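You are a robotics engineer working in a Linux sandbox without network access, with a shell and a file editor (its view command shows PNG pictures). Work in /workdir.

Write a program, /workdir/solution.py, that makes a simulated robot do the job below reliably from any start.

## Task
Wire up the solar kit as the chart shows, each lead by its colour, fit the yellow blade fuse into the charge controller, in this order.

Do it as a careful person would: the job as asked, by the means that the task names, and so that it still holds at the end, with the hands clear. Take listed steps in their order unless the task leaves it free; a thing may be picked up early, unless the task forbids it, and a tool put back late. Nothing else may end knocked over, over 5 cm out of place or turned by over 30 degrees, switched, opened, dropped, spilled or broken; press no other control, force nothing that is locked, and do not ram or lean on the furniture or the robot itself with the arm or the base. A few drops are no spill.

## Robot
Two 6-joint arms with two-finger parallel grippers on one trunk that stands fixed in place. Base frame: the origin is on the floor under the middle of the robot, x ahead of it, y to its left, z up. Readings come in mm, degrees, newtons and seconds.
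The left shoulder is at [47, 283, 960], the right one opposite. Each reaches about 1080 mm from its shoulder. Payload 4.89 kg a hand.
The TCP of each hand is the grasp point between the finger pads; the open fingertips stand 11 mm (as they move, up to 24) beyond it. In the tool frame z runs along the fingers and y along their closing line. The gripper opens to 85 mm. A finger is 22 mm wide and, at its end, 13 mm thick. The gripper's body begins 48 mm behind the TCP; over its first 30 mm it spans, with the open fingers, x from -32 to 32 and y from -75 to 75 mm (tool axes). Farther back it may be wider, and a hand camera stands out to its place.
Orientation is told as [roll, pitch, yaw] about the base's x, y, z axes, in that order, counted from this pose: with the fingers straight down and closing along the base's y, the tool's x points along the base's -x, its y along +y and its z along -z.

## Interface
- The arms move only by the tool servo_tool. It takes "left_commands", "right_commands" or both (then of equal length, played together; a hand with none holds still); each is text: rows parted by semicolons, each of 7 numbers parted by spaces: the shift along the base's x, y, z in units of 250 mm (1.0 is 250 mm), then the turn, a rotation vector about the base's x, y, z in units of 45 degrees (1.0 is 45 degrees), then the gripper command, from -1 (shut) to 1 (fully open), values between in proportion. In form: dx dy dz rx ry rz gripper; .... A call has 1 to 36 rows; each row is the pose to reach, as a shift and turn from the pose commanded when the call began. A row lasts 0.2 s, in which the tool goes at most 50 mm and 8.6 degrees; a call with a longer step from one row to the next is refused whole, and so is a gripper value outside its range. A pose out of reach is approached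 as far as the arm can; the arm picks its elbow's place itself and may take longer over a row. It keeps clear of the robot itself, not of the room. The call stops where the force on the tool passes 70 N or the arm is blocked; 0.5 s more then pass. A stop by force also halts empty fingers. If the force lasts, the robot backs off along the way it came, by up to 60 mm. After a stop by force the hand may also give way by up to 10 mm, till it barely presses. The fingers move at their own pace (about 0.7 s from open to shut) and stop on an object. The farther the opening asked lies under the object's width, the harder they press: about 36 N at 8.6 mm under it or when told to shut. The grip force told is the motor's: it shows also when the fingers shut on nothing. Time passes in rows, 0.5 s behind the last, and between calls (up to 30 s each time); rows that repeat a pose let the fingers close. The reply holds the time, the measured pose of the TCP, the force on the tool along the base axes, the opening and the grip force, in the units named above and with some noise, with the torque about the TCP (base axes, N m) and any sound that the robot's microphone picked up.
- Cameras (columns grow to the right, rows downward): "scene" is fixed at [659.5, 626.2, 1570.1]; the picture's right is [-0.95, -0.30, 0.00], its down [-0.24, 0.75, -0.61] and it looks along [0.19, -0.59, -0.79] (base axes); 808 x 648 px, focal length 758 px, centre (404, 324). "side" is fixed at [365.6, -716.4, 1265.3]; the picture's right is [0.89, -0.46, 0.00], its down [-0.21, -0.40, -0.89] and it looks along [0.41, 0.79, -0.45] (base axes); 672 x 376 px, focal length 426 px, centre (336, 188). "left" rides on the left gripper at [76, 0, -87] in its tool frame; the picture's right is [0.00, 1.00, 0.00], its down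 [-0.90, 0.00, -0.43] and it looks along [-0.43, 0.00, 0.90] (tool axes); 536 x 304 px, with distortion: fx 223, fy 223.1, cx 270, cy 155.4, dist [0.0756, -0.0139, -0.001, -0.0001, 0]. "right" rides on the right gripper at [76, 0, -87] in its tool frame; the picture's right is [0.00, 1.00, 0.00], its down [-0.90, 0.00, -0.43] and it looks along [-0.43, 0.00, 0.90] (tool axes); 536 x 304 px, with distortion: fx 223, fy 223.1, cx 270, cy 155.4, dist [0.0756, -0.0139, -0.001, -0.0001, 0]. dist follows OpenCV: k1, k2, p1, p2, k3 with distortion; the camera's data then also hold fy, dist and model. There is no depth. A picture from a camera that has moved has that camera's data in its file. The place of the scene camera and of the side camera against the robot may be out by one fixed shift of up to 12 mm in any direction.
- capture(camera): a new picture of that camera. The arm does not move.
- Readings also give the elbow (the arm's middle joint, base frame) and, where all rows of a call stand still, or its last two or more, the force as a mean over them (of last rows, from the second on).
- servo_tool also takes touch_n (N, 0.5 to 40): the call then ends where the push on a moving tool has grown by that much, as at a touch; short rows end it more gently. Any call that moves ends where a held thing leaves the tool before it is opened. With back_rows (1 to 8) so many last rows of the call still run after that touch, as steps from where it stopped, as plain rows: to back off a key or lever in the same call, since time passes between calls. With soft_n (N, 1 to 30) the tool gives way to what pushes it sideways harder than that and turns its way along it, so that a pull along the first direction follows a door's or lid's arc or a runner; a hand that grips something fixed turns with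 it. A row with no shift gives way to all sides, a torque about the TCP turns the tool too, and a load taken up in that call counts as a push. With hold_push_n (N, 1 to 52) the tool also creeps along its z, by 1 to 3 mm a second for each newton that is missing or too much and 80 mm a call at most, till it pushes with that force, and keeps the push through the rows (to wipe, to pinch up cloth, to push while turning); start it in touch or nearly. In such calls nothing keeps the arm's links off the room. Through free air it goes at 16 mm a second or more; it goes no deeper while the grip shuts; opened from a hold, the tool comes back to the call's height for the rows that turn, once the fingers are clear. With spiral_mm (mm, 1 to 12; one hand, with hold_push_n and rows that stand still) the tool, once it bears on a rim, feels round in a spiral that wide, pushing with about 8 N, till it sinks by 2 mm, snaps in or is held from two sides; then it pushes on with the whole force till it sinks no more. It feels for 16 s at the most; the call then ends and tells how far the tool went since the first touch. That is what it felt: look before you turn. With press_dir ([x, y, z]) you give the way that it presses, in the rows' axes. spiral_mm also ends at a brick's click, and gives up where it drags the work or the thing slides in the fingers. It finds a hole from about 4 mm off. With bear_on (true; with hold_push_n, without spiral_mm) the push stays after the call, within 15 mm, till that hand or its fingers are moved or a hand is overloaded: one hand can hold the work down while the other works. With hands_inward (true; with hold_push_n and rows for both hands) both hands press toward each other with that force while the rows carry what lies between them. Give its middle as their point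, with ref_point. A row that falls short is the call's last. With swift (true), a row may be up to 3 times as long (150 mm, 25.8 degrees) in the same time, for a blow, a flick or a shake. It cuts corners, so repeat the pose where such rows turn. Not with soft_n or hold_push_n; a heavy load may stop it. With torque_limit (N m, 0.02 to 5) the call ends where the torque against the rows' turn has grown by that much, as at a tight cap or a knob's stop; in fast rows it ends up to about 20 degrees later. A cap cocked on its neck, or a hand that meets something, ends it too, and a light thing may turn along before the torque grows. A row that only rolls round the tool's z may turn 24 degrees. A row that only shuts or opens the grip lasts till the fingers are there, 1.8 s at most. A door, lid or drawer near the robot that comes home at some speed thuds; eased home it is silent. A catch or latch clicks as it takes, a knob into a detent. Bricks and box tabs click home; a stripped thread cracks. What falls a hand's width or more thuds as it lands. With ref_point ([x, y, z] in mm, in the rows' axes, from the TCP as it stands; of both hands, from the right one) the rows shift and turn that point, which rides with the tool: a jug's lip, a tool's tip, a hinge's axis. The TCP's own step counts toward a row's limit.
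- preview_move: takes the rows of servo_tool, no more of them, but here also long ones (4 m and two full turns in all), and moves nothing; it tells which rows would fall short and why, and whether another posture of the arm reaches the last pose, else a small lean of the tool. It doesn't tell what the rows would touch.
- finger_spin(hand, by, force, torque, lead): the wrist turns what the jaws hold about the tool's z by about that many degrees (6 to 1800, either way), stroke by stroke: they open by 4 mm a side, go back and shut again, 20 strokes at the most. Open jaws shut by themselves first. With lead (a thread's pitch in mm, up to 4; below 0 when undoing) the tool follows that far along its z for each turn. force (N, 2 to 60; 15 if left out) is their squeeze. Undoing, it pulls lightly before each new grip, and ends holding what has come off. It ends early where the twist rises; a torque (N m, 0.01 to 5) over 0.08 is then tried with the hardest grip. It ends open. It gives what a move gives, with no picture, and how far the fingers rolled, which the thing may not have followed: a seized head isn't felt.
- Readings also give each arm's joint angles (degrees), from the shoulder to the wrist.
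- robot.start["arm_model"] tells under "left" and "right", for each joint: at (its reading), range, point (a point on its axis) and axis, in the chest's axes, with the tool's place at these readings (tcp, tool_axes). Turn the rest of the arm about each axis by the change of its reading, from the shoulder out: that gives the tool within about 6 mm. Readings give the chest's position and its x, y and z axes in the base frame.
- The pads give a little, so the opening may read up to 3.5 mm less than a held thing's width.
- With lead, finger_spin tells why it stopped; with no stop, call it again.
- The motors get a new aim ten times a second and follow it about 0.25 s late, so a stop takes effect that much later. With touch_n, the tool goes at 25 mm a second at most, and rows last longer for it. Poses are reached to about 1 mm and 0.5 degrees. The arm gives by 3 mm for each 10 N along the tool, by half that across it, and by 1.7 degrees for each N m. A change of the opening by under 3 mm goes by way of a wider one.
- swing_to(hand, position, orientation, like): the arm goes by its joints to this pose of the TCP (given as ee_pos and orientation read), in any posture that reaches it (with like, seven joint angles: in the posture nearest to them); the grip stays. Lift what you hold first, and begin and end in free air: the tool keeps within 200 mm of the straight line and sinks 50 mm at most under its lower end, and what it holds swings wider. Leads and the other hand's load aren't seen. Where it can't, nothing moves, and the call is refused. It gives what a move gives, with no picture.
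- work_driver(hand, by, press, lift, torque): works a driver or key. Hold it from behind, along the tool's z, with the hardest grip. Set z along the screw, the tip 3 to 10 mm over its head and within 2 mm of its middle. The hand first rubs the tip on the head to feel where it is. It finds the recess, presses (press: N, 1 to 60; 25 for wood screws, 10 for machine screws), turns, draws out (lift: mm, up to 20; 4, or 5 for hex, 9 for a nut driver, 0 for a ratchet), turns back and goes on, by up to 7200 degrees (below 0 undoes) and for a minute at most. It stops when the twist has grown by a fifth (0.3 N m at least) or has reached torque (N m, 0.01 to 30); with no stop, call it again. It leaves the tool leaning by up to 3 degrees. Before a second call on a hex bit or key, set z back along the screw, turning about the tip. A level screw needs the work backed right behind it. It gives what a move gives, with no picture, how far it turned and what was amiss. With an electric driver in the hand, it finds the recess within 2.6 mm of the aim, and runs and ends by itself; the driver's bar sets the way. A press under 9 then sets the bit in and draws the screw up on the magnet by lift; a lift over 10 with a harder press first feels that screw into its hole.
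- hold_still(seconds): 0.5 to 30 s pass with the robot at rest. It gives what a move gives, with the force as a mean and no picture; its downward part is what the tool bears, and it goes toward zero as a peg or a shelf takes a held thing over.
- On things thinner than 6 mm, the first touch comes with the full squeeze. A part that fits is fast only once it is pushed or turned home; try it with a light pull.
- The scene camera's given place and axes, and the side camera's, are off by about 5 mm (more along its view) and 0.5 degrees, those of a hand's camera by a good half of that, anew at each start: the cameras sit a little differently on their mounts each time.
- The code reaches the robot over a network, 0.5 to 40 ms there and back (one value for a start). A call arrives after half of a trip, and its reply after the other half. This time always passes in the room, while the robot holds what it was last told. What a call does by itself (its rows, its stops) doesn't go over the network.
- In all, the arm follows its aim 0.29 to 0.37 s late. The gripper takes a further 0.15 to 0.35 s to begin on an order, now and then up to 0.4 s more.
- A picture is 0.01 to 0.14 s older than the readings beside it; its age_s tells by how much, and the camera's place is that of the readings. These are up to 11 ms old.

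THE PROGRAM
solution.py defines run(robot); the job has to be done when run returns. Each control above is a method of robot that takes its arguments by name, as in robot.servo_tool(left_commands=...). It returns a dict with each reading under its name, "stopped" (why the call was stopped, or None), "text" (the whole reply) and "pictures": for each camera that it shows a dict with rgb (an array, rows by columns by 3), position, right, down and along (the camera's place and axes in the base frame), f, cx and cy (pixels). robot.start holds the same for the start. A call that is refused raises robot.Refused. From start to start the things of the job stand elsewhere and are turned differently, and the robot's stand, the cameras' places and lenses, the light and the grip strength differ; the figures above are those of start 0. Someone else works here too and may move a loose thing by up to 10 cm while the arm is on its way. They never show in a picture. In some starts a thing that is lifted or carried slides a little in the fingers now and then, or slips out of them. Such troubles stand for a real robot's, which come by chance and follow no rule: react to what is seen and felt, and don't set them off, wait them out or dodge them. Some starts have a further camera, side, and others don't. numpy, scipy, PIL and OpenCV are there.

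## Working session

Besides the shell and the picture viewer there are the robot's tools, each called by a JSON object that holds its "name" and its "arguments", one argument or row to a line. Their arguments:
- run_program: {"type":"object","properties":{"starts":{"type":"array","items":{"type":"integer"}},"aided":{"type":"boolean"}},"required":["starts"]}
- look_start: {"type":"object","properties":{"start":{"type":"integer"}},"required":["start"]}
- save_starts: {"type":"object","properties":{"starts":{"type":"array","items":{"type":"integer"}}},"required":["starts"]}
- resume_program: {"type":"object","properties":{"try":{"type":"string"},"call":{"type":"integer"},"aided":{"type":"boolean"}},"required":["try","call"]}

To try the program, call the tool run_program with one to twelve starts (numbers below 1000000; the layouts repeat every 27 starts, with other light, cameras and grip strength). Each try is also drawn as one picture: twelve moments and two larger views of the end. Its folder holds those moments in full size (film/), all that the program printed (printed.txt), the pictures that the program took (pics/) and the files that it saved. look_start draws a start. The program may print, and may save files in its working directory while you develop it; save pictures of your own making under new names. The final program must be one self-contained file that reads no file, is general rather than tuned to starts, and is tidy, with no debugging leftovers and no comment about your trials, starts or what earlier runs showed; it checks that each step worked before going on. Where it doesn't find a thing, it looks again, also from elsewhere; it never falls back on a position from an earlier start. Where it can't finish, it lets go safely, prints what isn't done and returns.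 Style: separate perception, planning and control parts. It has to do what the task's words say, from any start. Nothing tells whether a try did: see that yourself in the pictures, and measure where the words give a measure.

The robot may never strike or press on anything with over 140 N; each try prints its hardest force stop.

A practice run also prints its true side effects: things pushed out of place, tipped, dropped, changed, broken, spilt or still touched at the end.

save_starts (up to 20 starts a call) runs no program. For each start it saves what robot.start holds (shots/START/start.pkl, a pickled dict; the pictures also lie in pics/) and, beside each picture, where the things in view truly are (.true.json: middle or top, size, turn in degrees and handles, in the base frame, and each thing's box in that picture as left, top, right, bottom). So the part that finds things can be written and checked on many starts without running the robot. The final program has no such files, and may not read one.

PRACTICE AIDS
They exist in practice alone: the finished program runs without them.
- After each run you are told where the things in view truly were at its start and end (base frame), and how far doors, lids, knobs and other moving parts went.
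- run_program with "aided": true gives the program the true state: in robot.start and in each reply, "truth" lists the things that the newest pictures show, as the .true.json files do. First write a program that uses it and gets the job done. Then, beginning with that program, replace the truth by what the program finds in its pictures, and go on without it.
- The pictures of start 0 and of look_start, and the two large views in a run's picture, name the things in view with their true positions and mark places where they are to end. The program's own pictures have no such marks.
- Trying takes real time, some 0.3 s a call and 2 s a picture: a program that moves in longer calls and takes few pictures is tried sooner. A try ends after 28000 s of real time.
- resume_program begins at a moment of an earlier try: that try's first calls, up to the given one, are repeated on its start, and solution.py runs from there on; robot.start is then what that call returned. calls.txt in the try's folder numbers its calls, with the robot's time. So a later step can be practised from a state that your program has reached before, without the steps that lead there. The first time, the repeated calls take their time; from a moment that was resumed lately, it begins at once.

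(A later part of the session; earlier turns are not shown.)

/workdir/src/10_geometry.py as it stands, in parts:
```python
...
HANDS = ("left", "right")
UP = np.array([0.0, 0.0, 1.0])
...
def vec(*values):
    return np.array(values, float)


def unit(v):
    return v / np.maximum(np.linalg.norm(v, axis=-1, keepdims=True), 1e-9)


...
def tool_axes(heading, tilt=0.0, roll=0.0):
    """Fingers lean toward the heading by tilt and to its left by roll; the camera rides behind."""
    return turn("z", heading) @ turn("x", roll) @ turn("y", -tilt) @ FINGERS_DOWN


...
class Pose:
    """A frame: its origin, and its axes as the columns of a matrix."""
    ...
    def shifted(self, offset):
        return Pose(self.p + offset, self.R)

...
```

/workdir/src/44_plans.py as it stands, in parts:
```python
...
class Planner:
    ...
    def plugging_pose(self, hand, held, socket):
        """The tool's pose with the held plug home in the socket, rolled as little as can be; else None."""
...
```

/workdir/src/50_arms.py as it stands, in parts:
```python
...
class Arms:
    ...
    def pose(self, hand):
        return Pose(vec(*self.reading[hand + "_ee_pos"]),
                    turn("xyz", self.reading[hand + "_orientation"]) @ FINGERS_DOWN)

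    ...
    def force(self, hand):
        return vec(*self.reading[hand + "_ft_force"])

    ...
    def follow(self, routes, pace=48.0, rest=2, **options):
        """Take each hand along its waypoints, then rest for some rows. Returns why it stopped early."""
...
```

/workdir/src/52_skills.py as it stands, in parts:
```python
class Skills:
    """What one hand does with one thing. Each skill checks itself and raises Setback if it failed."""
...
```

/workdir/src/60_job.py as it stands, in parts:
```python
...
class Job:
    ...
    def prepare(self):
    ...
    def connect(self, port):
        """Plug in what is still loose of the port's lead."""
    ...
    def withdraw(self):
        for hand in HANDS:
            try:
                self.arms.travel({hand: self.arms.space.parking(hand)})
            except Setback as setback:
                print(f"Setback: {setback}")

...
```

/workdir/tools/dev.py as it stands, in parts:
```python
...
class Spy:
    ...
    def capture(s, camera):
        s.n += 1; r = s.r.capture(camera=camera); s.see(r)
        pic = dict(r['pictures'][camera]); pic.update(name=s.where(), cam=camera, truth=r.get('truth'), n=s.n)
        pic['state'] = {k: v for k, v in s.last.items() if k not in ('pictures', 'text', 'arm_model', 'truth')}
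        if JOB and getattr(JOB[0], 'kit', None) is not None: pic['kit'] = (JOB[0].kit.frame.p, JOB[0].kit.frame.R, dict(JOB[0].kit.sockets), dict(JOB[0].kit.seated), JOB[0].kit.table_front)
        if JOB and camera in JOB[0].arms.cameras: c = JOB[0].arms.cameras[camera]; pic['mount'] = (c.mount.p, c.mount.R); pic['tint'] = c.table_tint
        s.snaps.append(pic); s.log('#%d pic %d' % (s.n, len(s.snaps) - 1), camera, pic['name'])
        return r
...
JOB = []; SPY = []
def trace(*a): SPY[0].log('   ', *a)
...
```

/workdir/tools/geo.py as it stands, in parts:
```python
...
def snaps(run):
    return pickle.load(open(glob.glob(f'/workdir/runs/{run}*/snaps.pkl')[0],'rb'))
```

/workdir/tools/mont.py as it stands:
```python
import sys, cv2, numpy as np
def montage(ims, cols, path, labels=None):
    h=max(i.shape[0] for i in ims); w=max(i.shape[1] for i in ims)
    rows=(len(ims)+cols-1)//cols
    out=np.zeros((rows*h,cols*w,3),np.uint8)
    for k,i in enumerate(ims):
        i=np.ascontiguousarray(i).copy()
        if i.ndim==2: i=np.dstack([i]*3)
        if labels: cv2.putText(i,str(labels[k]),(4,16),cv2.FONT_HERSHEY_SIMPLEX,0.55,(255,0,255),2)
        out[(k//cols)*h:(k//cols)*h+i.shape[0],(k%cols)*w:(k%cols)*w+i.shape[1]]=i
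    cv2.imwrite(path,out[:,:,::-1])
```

```bash
cd /workdir && cat tools/dev.py tools/build.py tools/off.py tools/ed.py tools/tr.py tools/sb.py; cat tmp/crossings_code.py; cat tmp/top.py; nproc
```

```text
# ---- development hooks (never part of the final file) ----
import pickle, time, traceback
np.set_printoptions(precision=1, suppress=True, linewidth=200)
class Spy:
    def __init__(s, robot):
        s.r = robot; s.start = robot.start; s.Refused = robot.Refused; s.last = robot.start; s.snaps = []; s.n = 0
        s.f = open('trace.txt', 'w'); s.truth = {}; s.see(robot.start)
    def see(s, r):
        got = {}
        for t in r.get('truth') or []: got.setdefault(t['name'], []).append(t)
        s.truth.update(got)
    def where(s):
        return '>'.join(f.name for f in traceback.extract_stack()[:-2] if f.filename == __file__ and not f.name.startswith('<') and f.name not in ('run', '_run', '_call', 'follow', 'look', 'wire', 'handle', 'connect', 'prepare', 'work_at', 'hold'))[-50:]
    def log(s, *a): print(*a, file=s.f, flush=True)
    def servo_tool(s, **kw):
        s.n += 1; r = s.last = s.r.servo_tool(**kw); s.see(r)
        ex = {k: v for k, v in r.items() if not k.startswith(('left_', 'right_', 'chest')) and k not in ('pictures', 'text', 'arm_model', 'truth', 'clock') and 'joints allow' not in k and v}
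        for h in HANDS:
            if h + '_commands' in kw:
                s.log('#%d t%.1f' % (s.n, r['clock']), s.where(), h[0].upper(), r[h + '_ee_pos'], [round(v) for v in r[h + '_orientation']], 'F', r[h + '_ft_force'], 'o', r[h + '_opening'], 'g%.0f' % r[h + '_grasp_force'], ex or '')
        return r
    def capture(s, camera):
        s.n += 1; r = s.r.capture(camera=camera); s.see(r)
        pic = dict(r['pictures'][camera]); pic.update(name=s.where(), cam=camera, truth=r.get('truth'), n=s.n)
        pic['state'] = {k: v for k, v in s.last.items() if k not in ('pictures', 'text', 'arm_model', 'truth')}
        if JOB and getattr(JOB[0], 'kit', None) is not None: pic['kit'] = (JOB[0].kit.frame.p, JOB[0].kit.frame.R, dict(JOB[0].kit.sockets), dict(JOB[0].kit.seated), JOB[0].kit.table_front)
        if JOB and camera in JOB[0].arms.cameras: c = JOB[0].arms.cameras[camera]; pic['mount'] = (c.mount.p, c.mount.R); pic['tint'] = c.table_tint
        s.snaps.append(pic); s.log('#%d pic %d' % (s.n, len(s.snaps) - 1), camera, pic['name'])
        return r
    def save(s): pickle.dump(s.snaps, open('snaps.pkl', 'wb'))
JOB = []; SPY = []
def trace(*a): SPY[0].log('   ', *a)
def trace_hold(skills, home):
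    hand = skills.grasp.hand; skills.arms.look(hand); T = SPY[0].snaps[-1]['truth']
    want = (skills.arms.pose(hand) @ skills.held).p
    near = [np.array(t['centre']) - want for t in T or [] if skills.grasp.thing.colour in t['name'] and ('plug' in t['name'] or 'blade' in t['name'])]
    if near: trace('hold truth-nominal', min(near, key=np.linalg.norm))
_run = run
def run(robot):
    SPY[:] = [Spy(robot)]; t0 = time.time()
    try: _run(SPY[0])
    except Exception: SPY[0].log(traceback.format_exc()); print('CRASH', traceback.format_exc().splitlines()[-1])
    finally: SPY[0].save(); print('real %.0f s, sim %.0f s, %d pics' % (time.time() - t0, SPY[0].last['clock'], len(SPY[0].snaps)))
"""build.py [final | dev | exp/file.py]"""
import glob, sys, re
mode = sys.argv[1] if len(sys.argv) > 1 else 'dev'
text = ''.join(open(f).read() for f in sorted(glob.glob('/workdir/src/*.py')))
if mode == 'final':
    text = ''.join(l for l in text.splitlines(True) if '#DEV' not in l)
else:
    if mode != 'dev': text += '\n\n' + open(mode).read()
    text += open('/workdir/tools/dev.py').read()
compile(text, 'solution.py', 'exec')
open('/workdir/solution.py', 'w').write(text)
print(len(text.splitlines()), 'lines')
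"""offline helpers: load the src parts as one namespace"""
import glob, pickle, sys, time
sys.path.insert(0,'/workdir/tools')
from mont import montage
for _f in sorted(glob.glob('/workdir/src/*.py')): exec(compile(open(_f).read(),_f,'exec'))
def mkview(p,cams):
    h=p['cam']; st=p['state']
    if h not in cams: cams[h]=Camera(p)
    v=View(cams[h],p,Pose(vec(*st[h+'_ee_pos']),turn('xyz',st[h+'_orientation'])@FINGERS_DOWN),st[h+'_opening'])
    v.rgb=p['rgb']; v.name=p.get('name'); return v
def draw(v,things=(),s=1.5,im=None):
    im=cv2.resize(v.rgb if im is None else im,None,fx=s,fy=s,interpolation=cv2.INTER_CUBIC)
    for t in things:
        for hull in SHAPES[t.kind]+(BLADES if t.kind=='fuse' else []):
            uv=v.project(t.pose.to_world(hull))
            if uv.min()<-999: continue
            cv2.polylines(im,[cv2.convexHull(((uv+.5)*s-.5).round().astype('i4'))],True,(0,255,0),1)
        u=(v.project(t.pose.p)*s).astype(int); cv2.putText(im,'%s%.2f'%(t.kind[0],t.match),(int(u[0])+10,int(u[1])-12),0,0.4,(0,0,0),1)
    return im
def trace(*a): print(*a)
JOB=[]
np.set_printoptions(precision=1,suppress=True,linewidth=190)
class Run:
    """views of a run, with the final calibration"""
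    def __init__(s,name):
        s.dir=sorted(glob.glob(f'/workdir/runs/{name}'))[-1]; s.L=pickle.load(open(s.dir+'/snaps.pkl','rb')); s.cams={}
        for p in s.L:
            if p['cam'] not in s.cams: s.cams[p['cam']]=Camera(p)
            c=s.cams[p['cam']]
            if 'mount' in p: c.mount=Pose(*p['mount']); c.table_tint=p['tint']
        s.start=int(s.dir.split('start')[-1])
    def view(s,i): return mkview(s.L[i],s.cams)
    def kit(s,i=-1):
        k=next(p['kit'] for p in s.L[i:] if 'kit' in p); return Kit(Pose(k[0],k[1]),dict(k[2]),dict(k[3]),k[4])
    def named(s,n): return [i for i,p in enumerate(s.L) if n in p['name']]
    def truth(s,i,n): return [np.array(t['centre']) for t in s.L[i]['truth'] or [] if n in t['name']]
    def space(s,i=-1):
        sp=Space(pickle.load(open('/workdir/shots/0/start.pkl','rb'))); sp.update(s.kit(i)); return sp
def boxes(v,kit,s=1.5,bx=None):
    im=cv2.resize(v.rgb,None,fx=s,fy=s,interpolation=cv2.INTER_CUBIC)
    for lo,hi in (kit.device_boxes() if bx is None else bx):
        if hi[1]-lo[1]>1000: continue
        C=box_corners(lo,hi)
        for i,j in itertools.combinations(range(8),2):
            if bin(i^j).count('1')==1:
                uv=v.project(kit.frame.to_world(np.linspace(C[i],C[j],8)))
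                if uv.min()>-999: cv2.polylines(im,[(((uv+.5)*s-.5)*16).round().astype('i4')],False,(255,0,255),1,cv2.LINE_AA,4)
    return im
def edit(p,*pairs):
    p='/workdir/src/'+p; s=open(p).read()
    for a,b in pairs:
        assert a in s,(p,a[:70]); s=s.replace(a,b)
    open(p,'w').write(s)
def cut(p,a,b,new=''):
    p='/workdir/src/'+p; s=open(p).read(); i=s.index(a); j=s.index(b,i) if b else len(s); open(p,'w').write(s[:i]+new+s[j:])
"""tr.py RUN [from] [to] [all]: compact trace"""
import sys,re,glob
f=sorted(glob.glob(f'/workdir/runs/{sys.argv[1]}/trace.txt'))[-1]
a=int(sys.argv[2]) if len(sys.argv)>2 else 0; b=int(sys.argv[3]) if len(sys.argv)>3 else 9999; al=len(sys.argv)>4
n=0; pic=None; t=0
for l in open(f):
    m=re.match(r'#(\d+) (pic (\d+)|t([\d.]+))',l)
    if m:
        n=int(m[1]); pic=m[3] or pic; t=m[4] or t
    if not a<=n<=b: continue
    l=re.sub(r'np\.float64|array|[()\'\n]','',l); l=re.sub(r'\s+',' ',l).replace('[ ','[').replace(' ]',']').replace('; the commanded pose is now the measured one','')
    if m and (al or 'stopped' in l and 'as was asked' not in l and 'press' not in l): print(re.sub(r'{stopped: .?stopped in row \d+ \w+ hand:','!',l)[:190])
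    elif not m and l.strip()!='sight []': print(f'{n}/p{pic}',l.strip()[:200])
"""sb.py RUNPREFIX: setbacks and unusual events"""
import sys,glob,subprocess,re
for d in sorted(glob.glob(f'/workdir/runs/{sys.argv[1]}*')):
    n=d.split('/')[-1]; L=subprocess.run(['python3','/workdir/tools/tr.py',n,'40'],capture_output=True,text=True).stdout.splitlines()
    print('==',n)
    for l in L:
        if re.search(r'SETBACK|spiral to|rock to|Error|File|rest off|order|plan .*(carry|slide|None$)',l) and not re.search(r'plan .* fit,',l): print(' ',re.sub(r'\.\d?(?=[ \],])','',l)[:150])
def line_kernel(length, angle):
    reach = int(length / 2)
    kernel = np.zeros((2 * reach + 1,) * 2, np.uint8)
    end = np.round(reach * heading_vector(angle)[:2]).astype(int)
    return cv2.line(kernel, reach - end, reach + end, 1)


def crossings(view, kit, centre):
    """For pairs (upper colour, lower colour), the area in which the upper lead interrupts the lower one."""
    sheet = Sheet(vec(*centre[:2], kit.table + 4), kit.frame.R[:, 0], kit.frame.R[:, 1], (400, 560), 1.0)
    masks = lead_masks(view, kit, sheet)
    areas = {}
    for lower in COLOURS:
        bridged = np.zeros_like(masks[lower])
        for angle in range(0, 180, 10):
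            along = cv2.morphologyEx(masks[lower], cv2.MORPH_OPEN, line_kernel(9, angle))
            bridged |= cv2.morphologyEx(along, cv2.MORPH_CLOSE, line_kernel(25, angle))
        gaps = bridged * (1 - cv2.dilate(masks[lower], disc(3)))
        areas.update({(upper, lower): int((gaps * masks[upper]).sum()) for upper in COLOURS if upper != lower})
    return areas


import json,glob,numpy as np,cv2,sys
sys.path.insert(0,'/workdir/tools')
from mont import montage
ims=[];lab=[]
for s in map(int,sys.argv[1:]):
    T=json.load(open(f'shots/{s}/pics/000_scene.true.json'))['things']
    y0=[t for t in T if 'controller' in t['name'] and 'centre' in t][0]['centre'][1]
    c=json.load(open(f'shots/{s}/pics/000_scene.json')); im=cv2.imread(f'shots/{s}/pics/000_scene.png')[...,::-1]
    k=0.72
    yy,xx=np.meshgrid(y0+500-np.arange(int(1000*k))/k,930-np.arange(int(390*k))/k)
    P=np.dstack([xx,yy,np.full_like(xx,744)])-np.array(c['position'])
    z=P@np.array(c['along']); u=P@np.array(c['right'])/z*c['f']+c['cx']; v=P@np.array(c['down'])/z*c['f']+c['cy']
    o=cv2.remap(im,u.astype('f4'),v.astype('f4'),cv2.INTER_CUBIC)
    px=lambda x,y:(int((500-y)*k),int((930-x)*k))
    for a,b,t in ((385,25,700),(-25,-375,700)):
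        cv2.polylines(o,[np.array([px(835,a),px(t,(a+b)/2),px(835,b)])],False,(0,160,0),1)
    ims.append(o); lab.append(str(s))
montage(ims,2,'/workdir/tmp/a.png',lab)
2
```

View /workdir/start0/pics/000_scene.png

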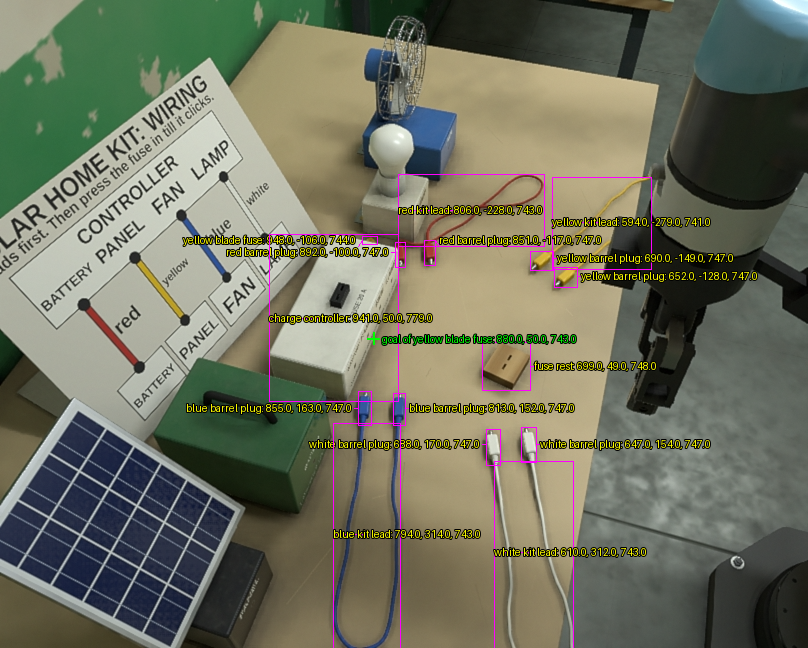

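```bash
cd /workdir && grep -l "slipped\|leaves the tool\|left the" runs/*/trace.txt runs/*/printed.txt 2>/dev/null | head; grep -h "slipped" runs/*/printed.txt | sort | uniq -c
cat > exp/hoist1.py <<'E'
def shot(robot, tag, colour):
    robot.capture(camera='scene'); T = SPY[0].snaps[-1]['truth'] or []
    arms = JOB[0].arms
    trace(tag, [np.array(t['centre']) for t in T if colour + ' barrel' in t['name']], 'hands', [arms.pose(h).p for h in HANDS], [arms.force(h) for h in HANDS])

def plug_in(self, socket):
    arms, hand, inward = self.arms, self.grasp.hand, self.kit.frame.R[:, 0]
    colour = self.grasp.thing.colour
    home = self.planner.plugging_pose(hand, self.held, socket)
    if colour not in self.kit.seated.values():
        end = home.shifted(45 * UP - 45 * inward)
        other = [s for s in self.kit.sockets if s[1] == socket[1] and s != socket][0]
        side = np.sign(self.kit.sockets[other][1] - self.kit.sockets[socket][1])
        land = self.kit.sockets[socket] * vec(0, 1, 0) + vec(730, side * 440, 740)
        now = arms.aim[hand]
        H = 600
        up = Pose(vec(730, now.p[1], 740 + H), now.R)
        for share in (0.5, 0.75, 1.0):
            r = arms.follow({hand: [Pose(now.p + share * (up.p - now.p), now.R)]}, pace=32.0, touch_n=6.0)
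            shot(arms.robot, 'up %.2f %s' % (share, r), colour)
        arms.robot.capture(camera='left' if hand == 'right' else 'right')
        top = Pose(land + H * UP, tool_axes(-side * 70, 25))
        r = arms.follow({hand: [top]}, pace=32.0, touch_n=6.0)
        shot(arms.robot, 'top %s land %s' % (r, land), colour)
        flat = (end.p - land) * vec(1, 1, 0)
        def at(a):
            radius = np.interp(a, (0, 15, 90), (H, 500, np.linalg.norm(flat)))
            return Pose(land + radius * math.sin(math.radians(a)) * unit(flat) + UP * (radius * math.cos(math.radians(a)) + (end.p[2] - 740) * (a / 90) ** 2), tool_axes(-side * 70 * min(1, (90 - a) / 40), 25))
        for angles in ((8, 15), (25, 35), (45, 55), (65, 75)):
            r = arms.follow({hand: [at(a) for a in angles]}, pace=32.0, touch_n=6.0)
            shot(arms.robot, 'arc %s %s' % (angles, r), colour)
    _plug_in(self, socket)
    shot(arms.robot, 'seated', colour)
_plug_in = Skills.plug_in
Skills.plug_in = plug_in

def run(robot):
    job = Job(robot)
    job.prepare()
    for port in ('fan', 'panel'):
        job.connect(port)
    job.withdraw()
E
python3 tools/build.py exp/hoist1.py; python3 tmp/top.py 1 5 7 9 11 13
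```

```text
runs/008_start17/trace.txt
runs/008_start5/trace.txt
runs/009_start15/trace.txt
runs/012_start2/trace.txt
runs/008_start17/printed.txt
runs/008_start5/printed.txt
runs/009_start15/printed.txt
runs/012_start2/printed.txt
      1 Setback: the red plug slipped out of the fingers
2196 lines
```

View /workdir/tmp/a.png

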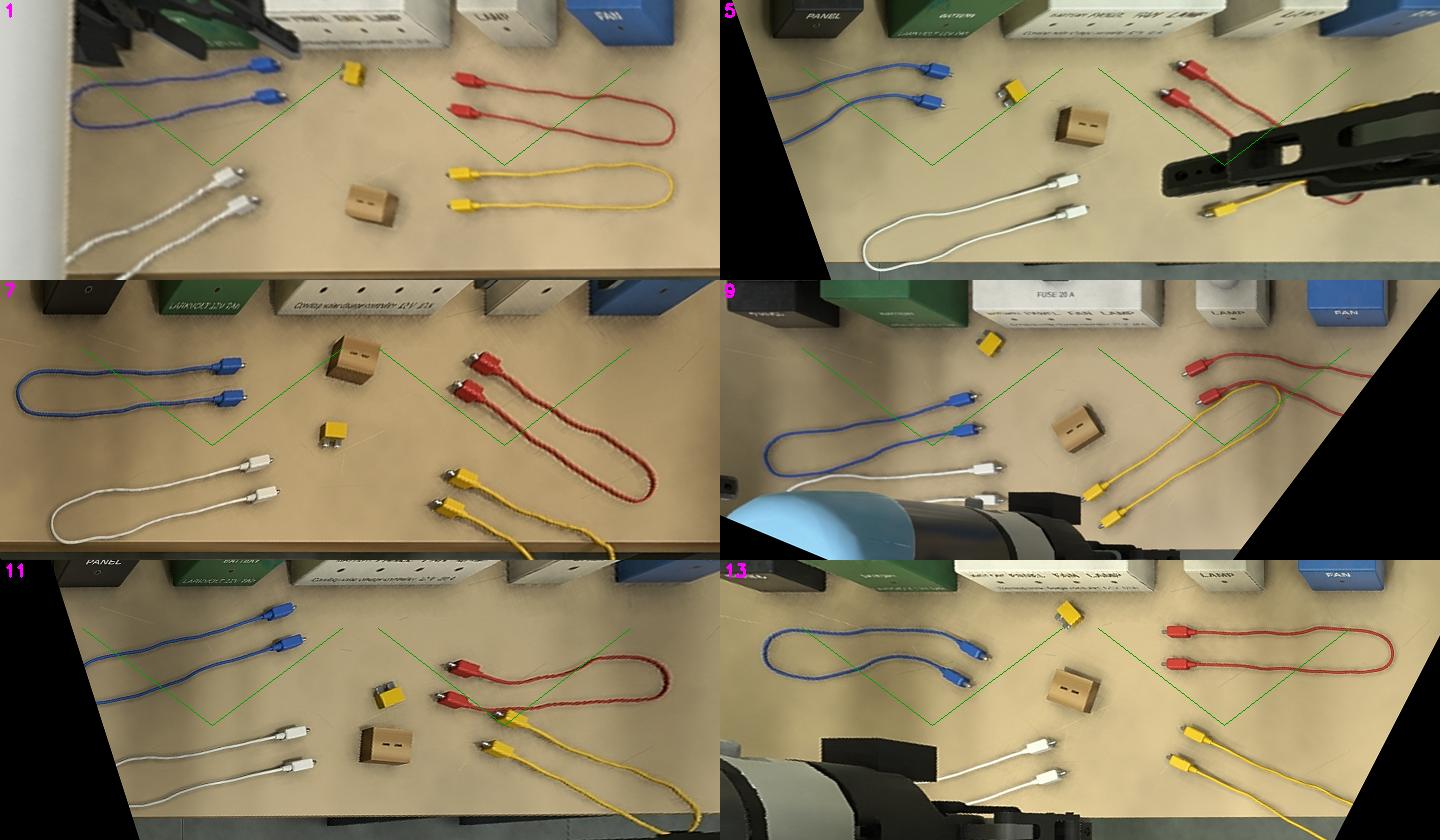

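```bash
cd /workdir && grep -h "slipped\|leaves the tool\|left the" runs/*/trace.txt | cut -c1-330
```

```text
#125 t284.4 pick>move R [803.9, -93.0, 782.6] [0, -25, 82] F [0.0, 0.2, 0.0] o 0.1 g34 {'stopped': 'stopped in row 4 (right hand): the held thing left the tool; the commanded pose is now the measured one', 'stopped in row 4 (right hand)': 'the held thing left the tool; the commanded pose is now the measured one'}
    SETBACK the right hand was stopped: stopped in row 4 (right hand): the held thing left the tool; the commanded pose is now the measured one
#179 t413.6 pick>grip R [735.7, -116.5, 775.7] [0, -25, 142] F [0.1, -0.1, 1.8] o 0.0 g33 {'stopped': 'stopped in row 3 (right hand): the held thing left the tool; the commanded pose is now the measured one', 'stopped in row 3 (right hand)': 'the held thing left the tool; the commanded pose is now the measured one'}
    SETBACK the red plug slipped out of the fingers
#196 t466.4 plug_in>move L [848.2, 387.4, 804.1] [0, -38, 0] F [0.3, -0.2, 0.7] o 0.1 g19 {'stopped': 'stopped in row 5 (left hand): the held thing left the tool; the commanded pose is now the measured one', 'stopped in row 5 (left hand)': 'the held thing left the tool; the commanded pose is now the measured one'}
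    SETBACK the left hand was stopped: stopped in row 5 (left hand): the held thing left the tool; the commanded pose is now the measured one
#169 t462.1 _carry_out>lift>move R [754.0, 63.9, 796.2] [0, -25, -58] F [-0.2, -0.2, -0.2] o 0.0 g22 {'stopped': 'stopped in row 5 (right hand): the held thing left the tool; the commanded pose is now the measured one', 'stopped in row 5 (right hand)': 'the held thing left the tool; the commanded pose is now the measured one'}
    SETBACK the right hand was stopped: stopped in row 5 (right hand): the held thing left the tool; the commanded pose is now the measured one
#235 t616.5 _carry_out>set_down>carry>travel R [764.1, -50.4, 862.0] [-1, -19, -65] F [0.0, 0.1, 0.2] o 0.0 g17 {'stopped': 'stopped in row 13 (right hand): the held thing left the tool; the commanded pose is now the measured one', 'heard': 'thud', 'stopped in row 13 (right hand)': 'the held thing left the tool; the commanded po
    SETBACK a hand was stopped on its way: stopped in row 13 (right hand): the held thing left the tool; the commanded pose is now the measured one
```

{"name": "run_program", "arguments": {
  "starts": [1,7,11,13],
  "aided": true
}}

```text
start 1: the program ran to its end; ended at 437 s after 187 calls; force stops 0; side effects: none; picture: runs/014_start1/film.png
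truly, at the start (base frame, mm): yellow kit lead middle [682.0, -243.0, 743.0]; yellow barrel plug middle [655.0, -83.0, 747.0], turned 92.0 degrees; yellow barrel plug middle [699.0, -81.0, 747.0], turned 77.0 degrees; red kit lead middle [785.0, -245.0, 743.0]; red barrel plug middle [788.0, -83.0, 747.0], turned 109.0 degrees; red barrel plug middle [831.0, -90.0, 747.0], turned 58.0 degrees; white kit lead middle [608.0, 382.0, 742.0]; white barrel plug middle [660.0, 228.0, 747.0], turned 160.0 degrees; white barrel plug middle [699.0, 248.0, 747.0], turned 169.0 degrees; blue kit lead middle [813.0, 352.0, 743.0]; blue barrel plug middle [811.0, 190.0, 747.0], turned 114.0 degrees; blue barrel plug middle [855.0, 195.0, 747.0], turned 94.0 degrees; yellow blade fuse middle [844.0, 78.0, 744.0], turned -12.0 degrees; charge controller middle [941.0, 50.0, 779.0], turned -90.0 degrees; fuse rest middle [657.0, 46.0, 748.0], turned -103.0 degrees
truly, at the end (base frame, mm): yellow kit lead middle [734.0, 259.0, 759.0]; yellow barrel plug middle [866.0, 435.0, 775.0], turned 166.0 degrees; yellow barrel plug middle [866.0, 75.0, 775.0], turned -13.0 degrees; red kit lead middle [785.0, -245.0, 743.0]; red barrel plug middle [788.0, -83.0, 747.0], turned 104.0 degrees; red barrel plug middle [831.0, -90.0, 747.0], turned 58.0 degrees; white kit lead middle [606.0, 381.0, 742.0]; white barrel plug middle [656.0, 226.0, 747.0], turned 84.0 degrees; white barrel plug middle [699.0, 248.0, 747.0], turned 138.0 degrees; blue kit lead middle [732.0, -152.0, 753.0]; blue barrel plug middle [865.0, -325.0, 774.0], turned 163.0 degrees; blue barrel plug middle [866.0, 25.0, 775.0], turned -13.0 degrees; yellow blade fuse middle [844.0, 77.0, 744.0], turned -11.0 degrees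; charge controller middle [941.0, 50.0, 779.0], turned -90.0 degrees
real 645 s, sim 437 s, 61 pics

start 7: the program ran to its end; ended at 373 s after 157 calls; force stops 0; side effects: none; picture: runs/014_start7/film.png
truly, at the start (base frame, mm): yellow kit lead middle [565.0, -379.0, 734.0]; yellow barrel plug middle [612.0, -225.0, 747.0], turned -50.0 degrees; yellow barrel plug middle [651.0, -244.0, 747.0], turned -18.0 degrees; red kit lead middle [706.0, -401.0, 743.0]; red barrel plug middle [771.0, -252.0, 747.0], turned 86.0 degrees; red barrel plug middle [809.0, -275.0, 747.0], turned 35.0 degrees; white kit lead middle [616.0, 192.0, 743.0]; white barrel plug middle [629.0, 30.0, 747.0], turned 110.0 degrees; white barrel plug middle [672.0, 40.0, 747.0], turned 97.0 degrees; blue kit lead middle [775.0, 237.0, 743.0]; blue barrel plug middle [761.0, 75.0, 747.0], turned 110.0 degrees; blue barrel plug middle [805.0, 77.0, 747.0], turned 89.0 degrees; yellow blade fuse middle [713.0, -68.0, 744.0], turned 85.0 degrees; charge controller middle [941.0, -100.0, 779.0], turned -90.0 degrees
truly, at the end (base frame, mm): yellow kit lead middle [739.0, 115.0, 751.0]; yellow barrel plug middle [866.0, 285.0, 775.0], turned -134.0 degrees; yellow barrel plug middle [865.0, -75.0, 774.0], turned 7.0 degrees; red kit lead middle [706.0, -401.0, 743.0]; red barrel plug middle [771.0, -252.0, 747.0], turned 91.0 degrees; red barrel plug middle [809.0, -275.0, 747.0], turned 35.0 degrees; white kit lead middle [613.0, 191.0, 743.0]; white barrel plug middle [629.0, 30.0, 747.0], turned 110.0 degrees; white barrel plug middle [671.0, 40.0, 747.0], turned -143.0 degrees; blue kit lead middle [732.0, -303.0, 755.0]; blue barrel plug middle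 [866.0, -475.0, 775.0], turned -104.0 degrees; blue barrel plug middle [865.0, -126.0, 776.0], turned -16.0 degrees; yellow blade fuse middle [716.0, -68.0, 744.0], turned 78.0 degrees; charge controller middle [941.0, -100.0, 779.0], turned -90.0 degrees
real 543 s, sim 373 s, 56 pics

start 11: the program ran to its end; ended at 428 s after 185 calls; force stops 0; side effects: none; picture: runs/014_start11/film.png
truly, at the start (base frame, mm): yellow kit lead middle [610.0, -265.0, 743.0]; yellow barrel plug middle [656.0, -110.0, 747.0], turned 15.0 degrees; yellow barrel plug middle [696.0, -128.0, 747.0], turned 12.0 degrees; red kit lead middle [740.0, -215.0, 743.0]; red barrel plug middle [723.0, -51.0, 747.0], turned 105.0 degrees; red barrel plug middle [764.0, -65.0, 747.0], turned 49.0 degrees; white kit lead middle [626.0, 317.0, 743.0]; white barrel plug middle [637.0, 155.0, 747.0], turned 109.0 degrees; white barrel plug middle [680.0, 164.0, 747.0], turned 96.0 degrees; blue kit lead middle [777.0, 328.0, 743.0]; blue barrel plug middle [800.0, 168.0, 747.0], turned 123.0 degrees; blue barrel plug middle [843.0, 180.0, 747.0], turned 103.0 degrees; yellow blade fuse middle [732.0, 33.0, 744.0], turned -68.0 degrees; charge controller middle [941.0, 50.0, 779.0], turned -90.0 degrees; fuse rest middle [661.0, 41.0, 748.0], turned -95.0 degrees
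truly, at the end (base frame, mm): yellow kit lead middle [736.0, 261.0, 753.0]; yellow barrel plug middle [866.0, 435.0, 775.0], turned 61.0 degrees; yellow barrel plug middle [866.0, 74.0, 775.0], turned -167.0 degrees; red kit lead middle [734.0, -202.0, 743.0]; red barrel plug middle [701.0, -48.0, 747.0], turned 57.0 degrees; red barrel plug middle [739.0, -43.0, 747.0], turned 90.0 degrees; white kit lead middle [622.0, 315.0, 743.0]; white barrel plug middle [637.0, 155.0, 747.0], turned 109.0 degrees; white barrel plug middle [679.0, 164.0, 747.0], turned -169.0 degrees; blue kit lead middle [734.0, -147.0, 755.0]; blue barrel plug middle [866.0, -325.0, 775.0], turned 108.0 degrees; blue barrel plug middle [866.0, 25.0, 776.0], turned -23.0 degrees; yellow blade fuse middle [762.0, -4.0, 744.0], turned -45.0 degrees; charge controller middle [941.0, 50.0, 779.0], turned -90.0 degrees
real 641 s, sim 428 s, 60 pics

start 13: the program ran to its end; ended at 455 s after 200 calls; force stops 0; side effects: none; picture: runs/014_start13/film.png
truly, at the start (base frame, mm): yellow kit lead middle [591.0, -202.0, 741.0]; yellow barrel plug middle [643.0, -49.0, 747.0], turned -24.0 degrees; yellow barrel plug middle [682.0, -69.0, 747.0], turned -14.0 degrees; red kit lead middle [798.0, -206.0, 743.0]; red barrel plug middle [779.0, -45.0, 747.0], turned 117.0 degrees; red barrel plug middle [823.0, -46.0, 747.0], turned 66.0 degrees; white kit lead middle [598.0, 291.0, 742.0]; white barrel plug middle [625.0, 131.0, 747.0], turned 162.0 degrees; white barrel plug middle [667.0, 144.0, 747.0], turned 159.0 degrees; blue kit lead middle [801.0, 399.0, 743.0]; blue barrel plug middle [761.0, 258.0, 747.0], turned 56.0 degrees; blue barrel plug middle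 [798.0, 235.0, 747.0], turned 61.0 degrees; yellow blade fuse middle [846.0, 108.0, 744.0], turned 42.0 degrees; charge controller middle [941.0, 100.0, 779.0], turned -90.0 degrees; fuse rest middle [742.0, 97.0, 748.0], turned -109.0 degrees
truly, at the end (base frame, mm): yellow kit lead middle [735.0, 310.0, 755.0]; yellow barrel plug middle [866.0, 485.0, 775.0], turned -164.0 degrees; yellow barrel plug middle [866.0, 125.0, 775.0], turned -169.0 degrees; red kit lead middle [798.0, -206.0, 743.0]; red barrel plug middle [779.0, -45.0, 747.0], turned 134.0 degrees; red barrel plug middle [823.0, -46.0, 747.0], turned 66.0 degrees; white kit lead middle [598.0, 291.0, 742.0]; white barrel plug middle [625.0, 131.0, 747.0], turned 162.0 degrees; white barrel plug middle [667.0, 144.0, 747.0], turned 158.0 degrees; blue kit lead middle [735.0, -112.0, 752.0]; blue barrel plug middle [866.0, -275.0, 775.0], turned -6.0 degrees; blue barrel plug middle [866.0, 75.0, 775.0], turned -108.0 degrees; yellow blade fuse middle [846.0, 108.0, 744.0], turned 42.0 degrees; charge controller middle [941.0, 100.0, 779.0], turned -90.0 degrees
real 652 s, sim 455 s, 62 pics
```

```bash
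cd /workdir && for s in 1 7 11 13; do echo == $s; python3 tools/tr.py 014_start$s 40 | grep -v "sight\|refit\|hold truth\|push to" | sed 's/hands.*\] \[\[/F [[/' | cut -c1-170; done; cat tools/pics.py
```

```text
== 1
41/p19 chart {battery: red, panel: yellow, fan: blue, lamp: white}
47/p22 plan blue plug [810.8 190.5 746.9] carry, plug, 15, left, 0, 0, 30, 0, 0, 14, 1.5, [804.1, 190.5, 746.9], 0
61/p24 plan blue plug [806.8 189.5 746.9] fit, plug, 6, right, 0, 12, 35, 0, -2, 14, 1.5, None
71/p26 up 0.50 None [[760., 198., 1061.], [862., 198., 747.]] F [[0. , 0.2, -0.1], [0.2, -1. , 0.4]]
73/p27 up 0.75 None [[756., 199., 1095.], [862., 198., 747.]] F [[0. , -0.4, 0.4], [-0.1, 0.8, -0.3]]
75/p28 up 1.00 None [[755., 196., 1105.], [862., 198., 747.]] F [[0.4, -1. , -0.2], [-0.5, 0.5, -0.6]]
78/p30 top None land [730. 115.2 740.] [[755., 195., 1107.], [862., 198., 747.]] F [[0.5, 0.1, -0.4], [0.4, 0.9, -0.8]]
80/p31 arc 8, 15 None [[754., 186., 1112.], [862., 198., 747.]] F [[0.6, 0.9, -0.2], [-1.5, 1.3, 0.4]]
82/p32 arc 25, 35 None [[767., -88., 1167.], [866., 185., 751.]] F [[0.8, -0.3, -0.4], [-0.3, -0.2, -0.6]]
84/p33 arc 45, 55 None [[800., -280., 1026.], [856., 146., 747.]] F [[-0.3, -1.1, 0.2], [-0.1, -0.1, 0.2]]
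86/p34 arc 65, 75 None [[816., -328., 904.], [856., 145., 747.]] F [[0.3, 0.8, 0.], [-0.3, -0.9, -0.3]]
95/p36 seated [[865., -325., 774.], [864., 142., 748.]] F [[-0.2, 0.4, -0.7], [0.6, 0.1, 0.4]]
99/p38 plan blue plug [863.6 142.8 746.9] carry, plug, 21, left, 270, 0, 25, 0, -4, 12, 6.2, [804.2, 142.7, 746.9], 0
114/p40 plan blue plug [808.6 152.2 746.9] fit, plug, 0, left, 0, 0, 25, 0, -2, 14, 1.5, None
130/p43 seated [[865., -325., 774.], [866., 25., 775.]] F [[0.3, -0.3, -0.1], [0.3, -0.2, 0.]]
133/p44 plan yellow plug [655.3 -83.1 746.9] fit, plug, 0, left, 0, 0, 25, 0, -2, 14, 1.5, None
143/p46 up 0.50 None [[671., -107., 928.], [699., -82., 747.]] F [[-0.5, 0.5, -0.6], [-0.9, -0.3, -0.1]]
145/p47 up 0.75 None [[671., -106., 938.], [699., -81., 747.]] F [[0.2, 0.1, -0.8], [-0.4, 0.3, 0.3]]
147/p48 up 1.00 None [[672., -105., 943.], [699., -81., 747.]] F [[0.1, 0.5, -0.5], [-0.6, -0.6, 0.1]]
150/p50 top None land [730. -4.7 740.] [[675., -96., 969.], [699., -81., 747.]] F [[-0.1, 0.2, -0.4], [0. , -0.7, 1.4]]
152/p51 arc 8, 15 None [[697., -33., 1072.], [699., -81., 747.]] F [[-0.3, 0.5, 0.3], [0.3, 0.1, -0.1]]
154/p52 arc 25, 35 None [[784., 281., 1132.], [665., -31., 747.]] F [[-0.1, 0.2, 0.], [-0.2, -0.2, 1.3]]
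156/p53 arc 45, 55 None [[806., 387., 1027.], [667., -30., 747.]] F [[0.3, 0.5, 0.], [0.2, 0.2, -0.5]]
158/p54 arc 65, 75 None [[821., 437., 908.], [671., -25., 748.]] F [[0.6, 1.1, -0.3], [-0.6, 0. , -0.5]]
167/p56 seated [[866., 435., 776.], [673., -19., 747.]] F [[0.1, -0.6, 0.4], [1.7, 0.5, -0.3]]
169/p57 plan yellow plug [672.7 -17.7 746.9] fit, plug, 0, right, 0, 0, 25, 0, -2, 14, 1.5, None
185/p60 seated [[866., 435., 775.], [866., 75., 775.]] F [[-0.5, -0.3, 0.7], [0.1, 0.6, -1.2]]
== 7
40/p18 frame [879.8 -101.1 739.7] -0.09 {bat: [880.3, 114. , 774.7], fan: [879.8, -476.2, 775.], pan: [879.8, 284. , 775.1], lam: [879.9, -321. , 775.]}
42/p19 chart {battery: red, panel: yellow, fan: blue, lamp: white}
49/p22 plan blue plug [761.4 74.1 746.7] fit, plug, 5, right, 0, 0, 5, 0, -2, 14, 1.5, None
58/p24 up 0.50 None [[746., 78., 1018.], [819., 76., 747.]] F [[-0.1, -0.5, 0.], [-0.4, -0.6, -0.4]]
60/p25 up 0.75 None [[745., 76., 1029.], [819., 76., 747.]] F [[-0.3, -0.5, 0.1], [0.3, 0.5, 0.1]]
62/p26 up 1.00 None [[743., 76., 1039.], [819., 76., 747.]] F [[-1. , 0.3, 0.5], [0. , 0.1, 0.]]
65/p28 top None land [730. -36.2 740.] [[741., 71., 1049.], [819., 76., 747.]] F [[0.2, 0.2, -0.5], [-0.4, 0. , -0.4]]
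67/p29 arc 8, 15 None [[741., 18., 1104.], [820., 71., 747.]] F [[0.3, 0.6, -0.3], [0.4, 0. , -0.9]]
69/p30 arc 25, 35 None [[787., -319., 1137.], [836., 41., 748.]] F [[-0.2, -0.5, -0.2], [0.4, -0.1, -0.3]]
71/p31 arc 45, 55 None [[810., -424., 1031.], [833., 23., 747.]] F [[-0.1, -0.4, -0.2], [-0.9, 0.5, -0.6]]
73/p32 arc 65, 75 None [[824., -475., 910.], [833., 23., 747.]] F [[0.2, 0. , 0.5], [-0.5, 0.6, -0.1]]
82/p34 seated [[866., -475., 775.], [841., 20., 749.]] F [[-0.5, 0.6, -0.2], [0. , -0.6, 0.2]]
84/p35 plan blue plug [842.3 17.8 746.7] fit, plug, 11, left, 0, -12, 25, -10, -2, 14, 1.5, None
100/p38 seated [[866., -475., 775.], [865., -126., 776.]] F [[-0.3, 1. , -0.4], [0.3, -0.1, -0.1]]
103/p39 plan yellow plug [611.6 -226.7 746.7] fit, plug, 2, left, 0, 0, 15, 0, -2, 14, 1.5, None
113/p41 up 0.50 None [[630., -237., 905.], [652., -243., 747.]] F [[-0.7, -0.5, -0.7], [0.8, 0.1, 0.3]]
115/p42 up 0.75 None [[632., -236., 915.], [652., -243., 747.]] F [[0., 0., 0.], [-0.5, 0.4, -0.5]]
117/p43 up 1.00 None [[633., -233., 925.], [652., -243., 747.]] F [[0.1, 0. , -0.5], [-0.7, 0.4, 0.6]]
120/p45 top None land [730. -156. 740.] [[634., -230., 934.], [653., -243., 747.]] F [[-0.8, 0. , -0.1], [-0.6, 0. , 0.2]]
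122/p46 arc 8, 15 None [[639., -220., 951.], [653., -243., 747.]] F [[0., 0., 0.], [0.2, 0.3, 0.1]]
124/p47 arc 25, 35 None [[725., -36., 1096.], [663., -246., 749.]] F [[0.3, -0.3, -0.5], [-0.2, 0.1, 0.3]]
126/p48 arc 45, 55 None [[806., 236., 1030.], [664., -144., 748.]] F [[-0.8, 0.1, -0.6], [0.9, 0.9, 0.1]]
128/p49 arc 65, 75 None [[821., 285., 910.], [664., -144., 748.]] F [[0.5, 0.1, -0.6], [0.1, -0.6, 0.1]]
137/p51 seated [[866., 285., 775.], [688., -148., 748.]] F [[0.4, 1. , 0.6], [0.2, 0.6, 0.1]]
139/p52 plan yellow plug [689.1 -147.5 746.7] fit, plug, 0, right, 0, 0, 25, 0, -2, 14, 1.5, None
152/p54 rock to -12.0 [-31.2 0.5 14.2] snap
155/p55 seated [[866., 285., 775.], [865., -75., 774.]] F [[0.1, -0.1, 0.9], [0.3, 0.6, -0.4]]
== 11
41/p19 chart {battery: red, panel: yellow, fan: blue, lamp: white}
47/p22 plan blue plug [799.8 167.8 746.8] carry, plug, 13, left, 0, 0, 15, 0, 0, 14, 1.5, [779.2, 167.9, 746.8], 0
62/p24 plan blue plug [782.7 164.5 746.8] fit, plug, 0, right, 0, 0, 25, 0, -2, 14, 1.5, None
72/p26 up 0.50 None [[749., 175., 1011.], [846., 178., 747.]] F [[0.2, -0.7, 0.3], [0.9, 0.6, 0.1]]
74/p27 up 0.75 None [[748., 172., 1022.], [846., 178., 747.]] F [[-0.2, -0.7, 0.1], [-0.8, 0.4, 0.4]]
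76/p28 up 1.00 None [[747., 171., 1032.], [851., 182., 750.]] F [[0. , -0.3, -0.2], [0. , 0. , 0.5]]
79/p30 top None land [730. 114.5 740.] [[747., 168., 1037.], [853., 184., 747.]] F [[-0.3, -0.7, 0.7], [-0.2, 0.5, 0.2]]
81/p31 arc 8, 15 None [[747., 165., 1041.], [853., 184., 747.]] F [[-0.5, -0.2, 0.3], [0.4, -0.5, -0.7]]
83/p32 arc 25, 35 None [[783., -172., 1132.], [862., 167., 749.]] F [[-0.1, 0. , 0.5], [-1.2, 0.7, 0.4]]
85/p33 arc 45, 55 None [[802., -276., 1026.], [857., 144., 747.]] F [[0.5, 0.7, -0.2], [-0.1, 0. , -0.1]]
87/p34 arc 65, 75 None [[817., -325., 907.], [853., 132., 747.]] F [[0.3, 0. , 0.], [0.5, -0.2, -0.1]]
96/p36 seated [[866., -325., 775.], [863., 125., 747.]] F [[0.3, 0.7, 0.], [0.6, -0.5, -0.6]]
98/p37 plan blue plug [863. 123. 746.8] carry, plug, 20, left, 270, 0, 25, 0, -1, 12, 7.6, [804.2, 123. , 746.8], 0
112/p39 plan blue plug [827. 162.2 746.8] fit, plug, 0, left, 0, 0, 25, 0, -2, 14, 1.5, None
128/p42 seated [[866., -325., 775.], [866., 25., 776.]] F [[-0.4, 0. , -0.3], [0.4, 0.3, 0.1]]
131/p43 plan yellow plug [655.8 -110.6 746.8] fit, plug, 0, left, 0, 0, 25, 0, -2, 14, 1.5, None
141/p45 up 0.50 None [[681., -129., 1011.], [694., -128., 747.]] F [[-0.7, -0.8, 0.2], [-0.2, 0.9, 0.1]]
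143/p46 up 0.75 None [[681., -129., 1015.], [694., -128., 747.]] F [[-0.1, 0.6, -0.4], [0.6, 0.2, -0.3]]
145/p47 up 1.00 None [[681., -128., 1019.], [694., -128., 747.]] F [[-0.2, -0.4, -1.1], [-0.6, -0.7, 0.1]]
148/p49 top None land [730. -5.6 740.] [[684., -118., 1035.], [694., -128., 747.]] F [[-0.6, -0.2, -0.2], [0. , 0.4, -0.4]]
150/p50 arc 8, 15 None [[699., -68., 1090.], [694., -128., 747.]] F [[-0.4, -1.4, -0.4], [0.5, -0.1, 0.5]]
152/p51 arc 25, 35 None [[783., 281., 1135.], [659., -72., 748.]] F [[-1.1, 0. , -0.7], [0.2, 0.3, 0.6]]
154/p52 arc 45, 55 None [[804., 385., 1029.], [668., -35., 747.]] F [[0.3, 0.7, -0.2], [1.4, 0.3, 0.]]
156/p53 arc 65, 75 None [[818., 434., 909.], [670., -25., 747.]] F [[0. , -0.7, -0.3], [-0.5, -0.1, -1.3]]
165/p55 seated [[866., 435., 775.], [681., -27., 747.]] F [[0.9, 0.4, 0.2], [-0.4, -0.2, -0.1]]
167/p56 plan yellow plug [681.1 -25.8 746.8] fit, plug, 19, right, 0, 24, 35, 0, -7, 14, 1.5, None
183/p59 seated [[866., 435., 775.], [866., 74., 775.]] F [[-0.5, -0.5, -0.1], [-0.4, 0.3, 0.9]]
== 13
41/p19 chart {battery: red, panel: yellow, fan: blue, lamp: white}
47/p22 plan blue plug [760.8 258. 746.8] carry, plug, 14, left, 0, 0, 15, 0, 0, 14, 1.5, [729.5, 233. , 746.8], -22
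62/p24 plan blue plug [731.5 230.6 746.8] carry, plug, 13, left, 0, 0, 15, 0, 0, 14, 1.5, [729.5, 230.6, 746.8], 0
76/p26 plan blue plug [763. 218.6 746.8] carry, plug, 17, left, 0, 0, 15, 0, -12, 14, 1.5, [754.5, 218.6, 746.8], 0
91/p28 plan blue plug [754.4 217.5 746.8] fit, plug, 3, right, 0, 12, 25, 0, -2, 14, 1.5, None
101/p30 up 0.50 None [[734., 223., 1003.], [803., 233., 747.]] F [[0.2, 0.2, 0.], [-1.1, 0.4, -0.2]]
103/p31 up 0.75 None [[733., 222., 1014.], [804., 233., 747.]] F [[0.6, 0.3, 1.3], [1.2, 0.4, 0.7]]
105/p32 up 1.00 None [[733., 221., 1019.], [804., 233., 747.]] F [[0.1, -0.7, -0.1], [0.1, -0.8, -0.2]]
108/p34 top None land [730. 164.5 740.] [[732., 219., 1024.], [805., 233., 747.]] F [[0.4, 0.3, -0.4], [0.4, -0.3, 0.]]
110/p35 arc 8, 15 None [[732., 212., 1032.], [806., 233., 747.]] F [[0.3, 0.8, -0.1], [0.4, -0.4, 0.3]]
112/p36 arc 25, 35 None [[749., 80., 1098.], [819., 250., 747.]] F [[-0.9, 0.2, 0.], [0.2, 0.1, -1.1]]
114/p37 arc 45, 55 None [[805., -229., 1028.], [807., 204., 747.]] F [[-0.6, -1. , 0.5], [-0.6, 0.2, -1.]]
116/p38 arc 65, 75 None [[820., -279., 909.], [803., 176., 748.]] F [[-0.1, 0.6, -0.3], [0.5, 0.6, -0.7]]
125/p40 seated [[866., -275., 775.], [812., 170., 747.]] F [[0.3, -1.1, -0.1], [-0.4, 1.3, 0.1]]
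127/p41 plan blue plug [811.9 168.3 746.8] fit, plug, 0, left, 0, 0, 25, 0, -2, 14, 1.5, None
143/p44 seated [[866., -275., 775.], [866., 75., 775.]] F [[0.5, -0.3, 0.2], [0.6, -0.1, 0.1]]
146/p45 plan yellow plug [642.7 -49.7 746.8] fit, plug, 0, left, 0, 0, 25, 0, -2, 14, 1.5, None
156/p47 up 0.50 None [[681., -71., 1061.], [681., -69., 747.]] F [[-0.3, 0. , 0.4], [0.6, -0.5, 0.8]]
158/p48 up 0.75 None [[691., -71., 1098.], [681., -69., 747.]] F [[-0.5, 0.9, -0.6], [-0.2, -0.8, -0.5]]
160/p49 up 1.00 None [[690., -71., 1102.], [681., -69., 747.]] F [[0.4, -0.1, 0.3], [1.2, 0.1, 0.4]]
163/p51 top None land [730. 44.4 740.] [[691., -64., 1111.], [681., -69., 747.]] F [[-0.3, -0.6, -0.4], [0.8, 0.6, -0.5]]
165/p52 arc 8, 15 None [[717., 38., 1186.], [681., -69., 747.]] F [[0.2, 0. , 0.7], [1.1, -0.2, 0.5]]
167/p53 arc 25, 35 None [[785., 328., 1134.], [702., -27., 747.]] F [[0.2, -0.1, -0.3], [-0.9, 0.6, -0.7]]
169/p54 arc 45, 55 None [[806., 434., 1028.], [705., -17., 747.]] F [[0.1, -0.2, 0.6], [0.4, 0.4, 0.6]]
171/p55 arc 65, 75 None [[821., 483., 908.], [706., -16., 747.]] F [[1.2, 0. , 0.], [1. , -0.3, 0.1]]
180/p57 seated [[866., 485., 775.], [708., -11., 747.]] F [[-0.5, -0.4, -0.3], [0. , 0. , -0.4]]
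182/p58 plan yellow plug [708.2 -9.9 746.8] fit, plug, 0, right, 0, 0, 25, 0, -2, 14, 1.5, None
198/p61 seated [[866., 485., 775.], [866., 125., 775.]] F [[-0.1, -1. , -0.4], [-0.4, -0.5, -0.2]]
"""pics.py RUN i j k ... [c=cols] [s=scale]: montage of saved hand pictures (turned upright)"""
import sys,pickle,glob,cv2
sys.path.insert(0,'/workdir/tools')
from mont import montage
a=sys.argv[1:]; L=pickle.load(open(sorted(glob.glob(f'/workdir/runs/{a[0]}/snaps.pkl'))[-1],'rb'))
o=dict(x.split('=') for x in a[1:] if '=' in x); I=[]
for x in a[1:]:
    if '=' in x: continue
    I+= list(range(int(x.split('-')[0]),int(x.split('-')[1])+1)) if '-' in x else [int(x)]
s=float(o.get('s',1))
montage([cv2.resize(L[i]['rgb'][::-1,::-1],None,fx=s,fy=s,interpolation=cv2.INTER_AREA if s<1 else cv2.INTER_CUBIC) for i in I],int(o.get('c',3)),'/workdir/tmp/a.png',['%d %s %s'%(i,L[i]['cam'][0],L[i]['name'].split('>')[-1]) for i in I])
```

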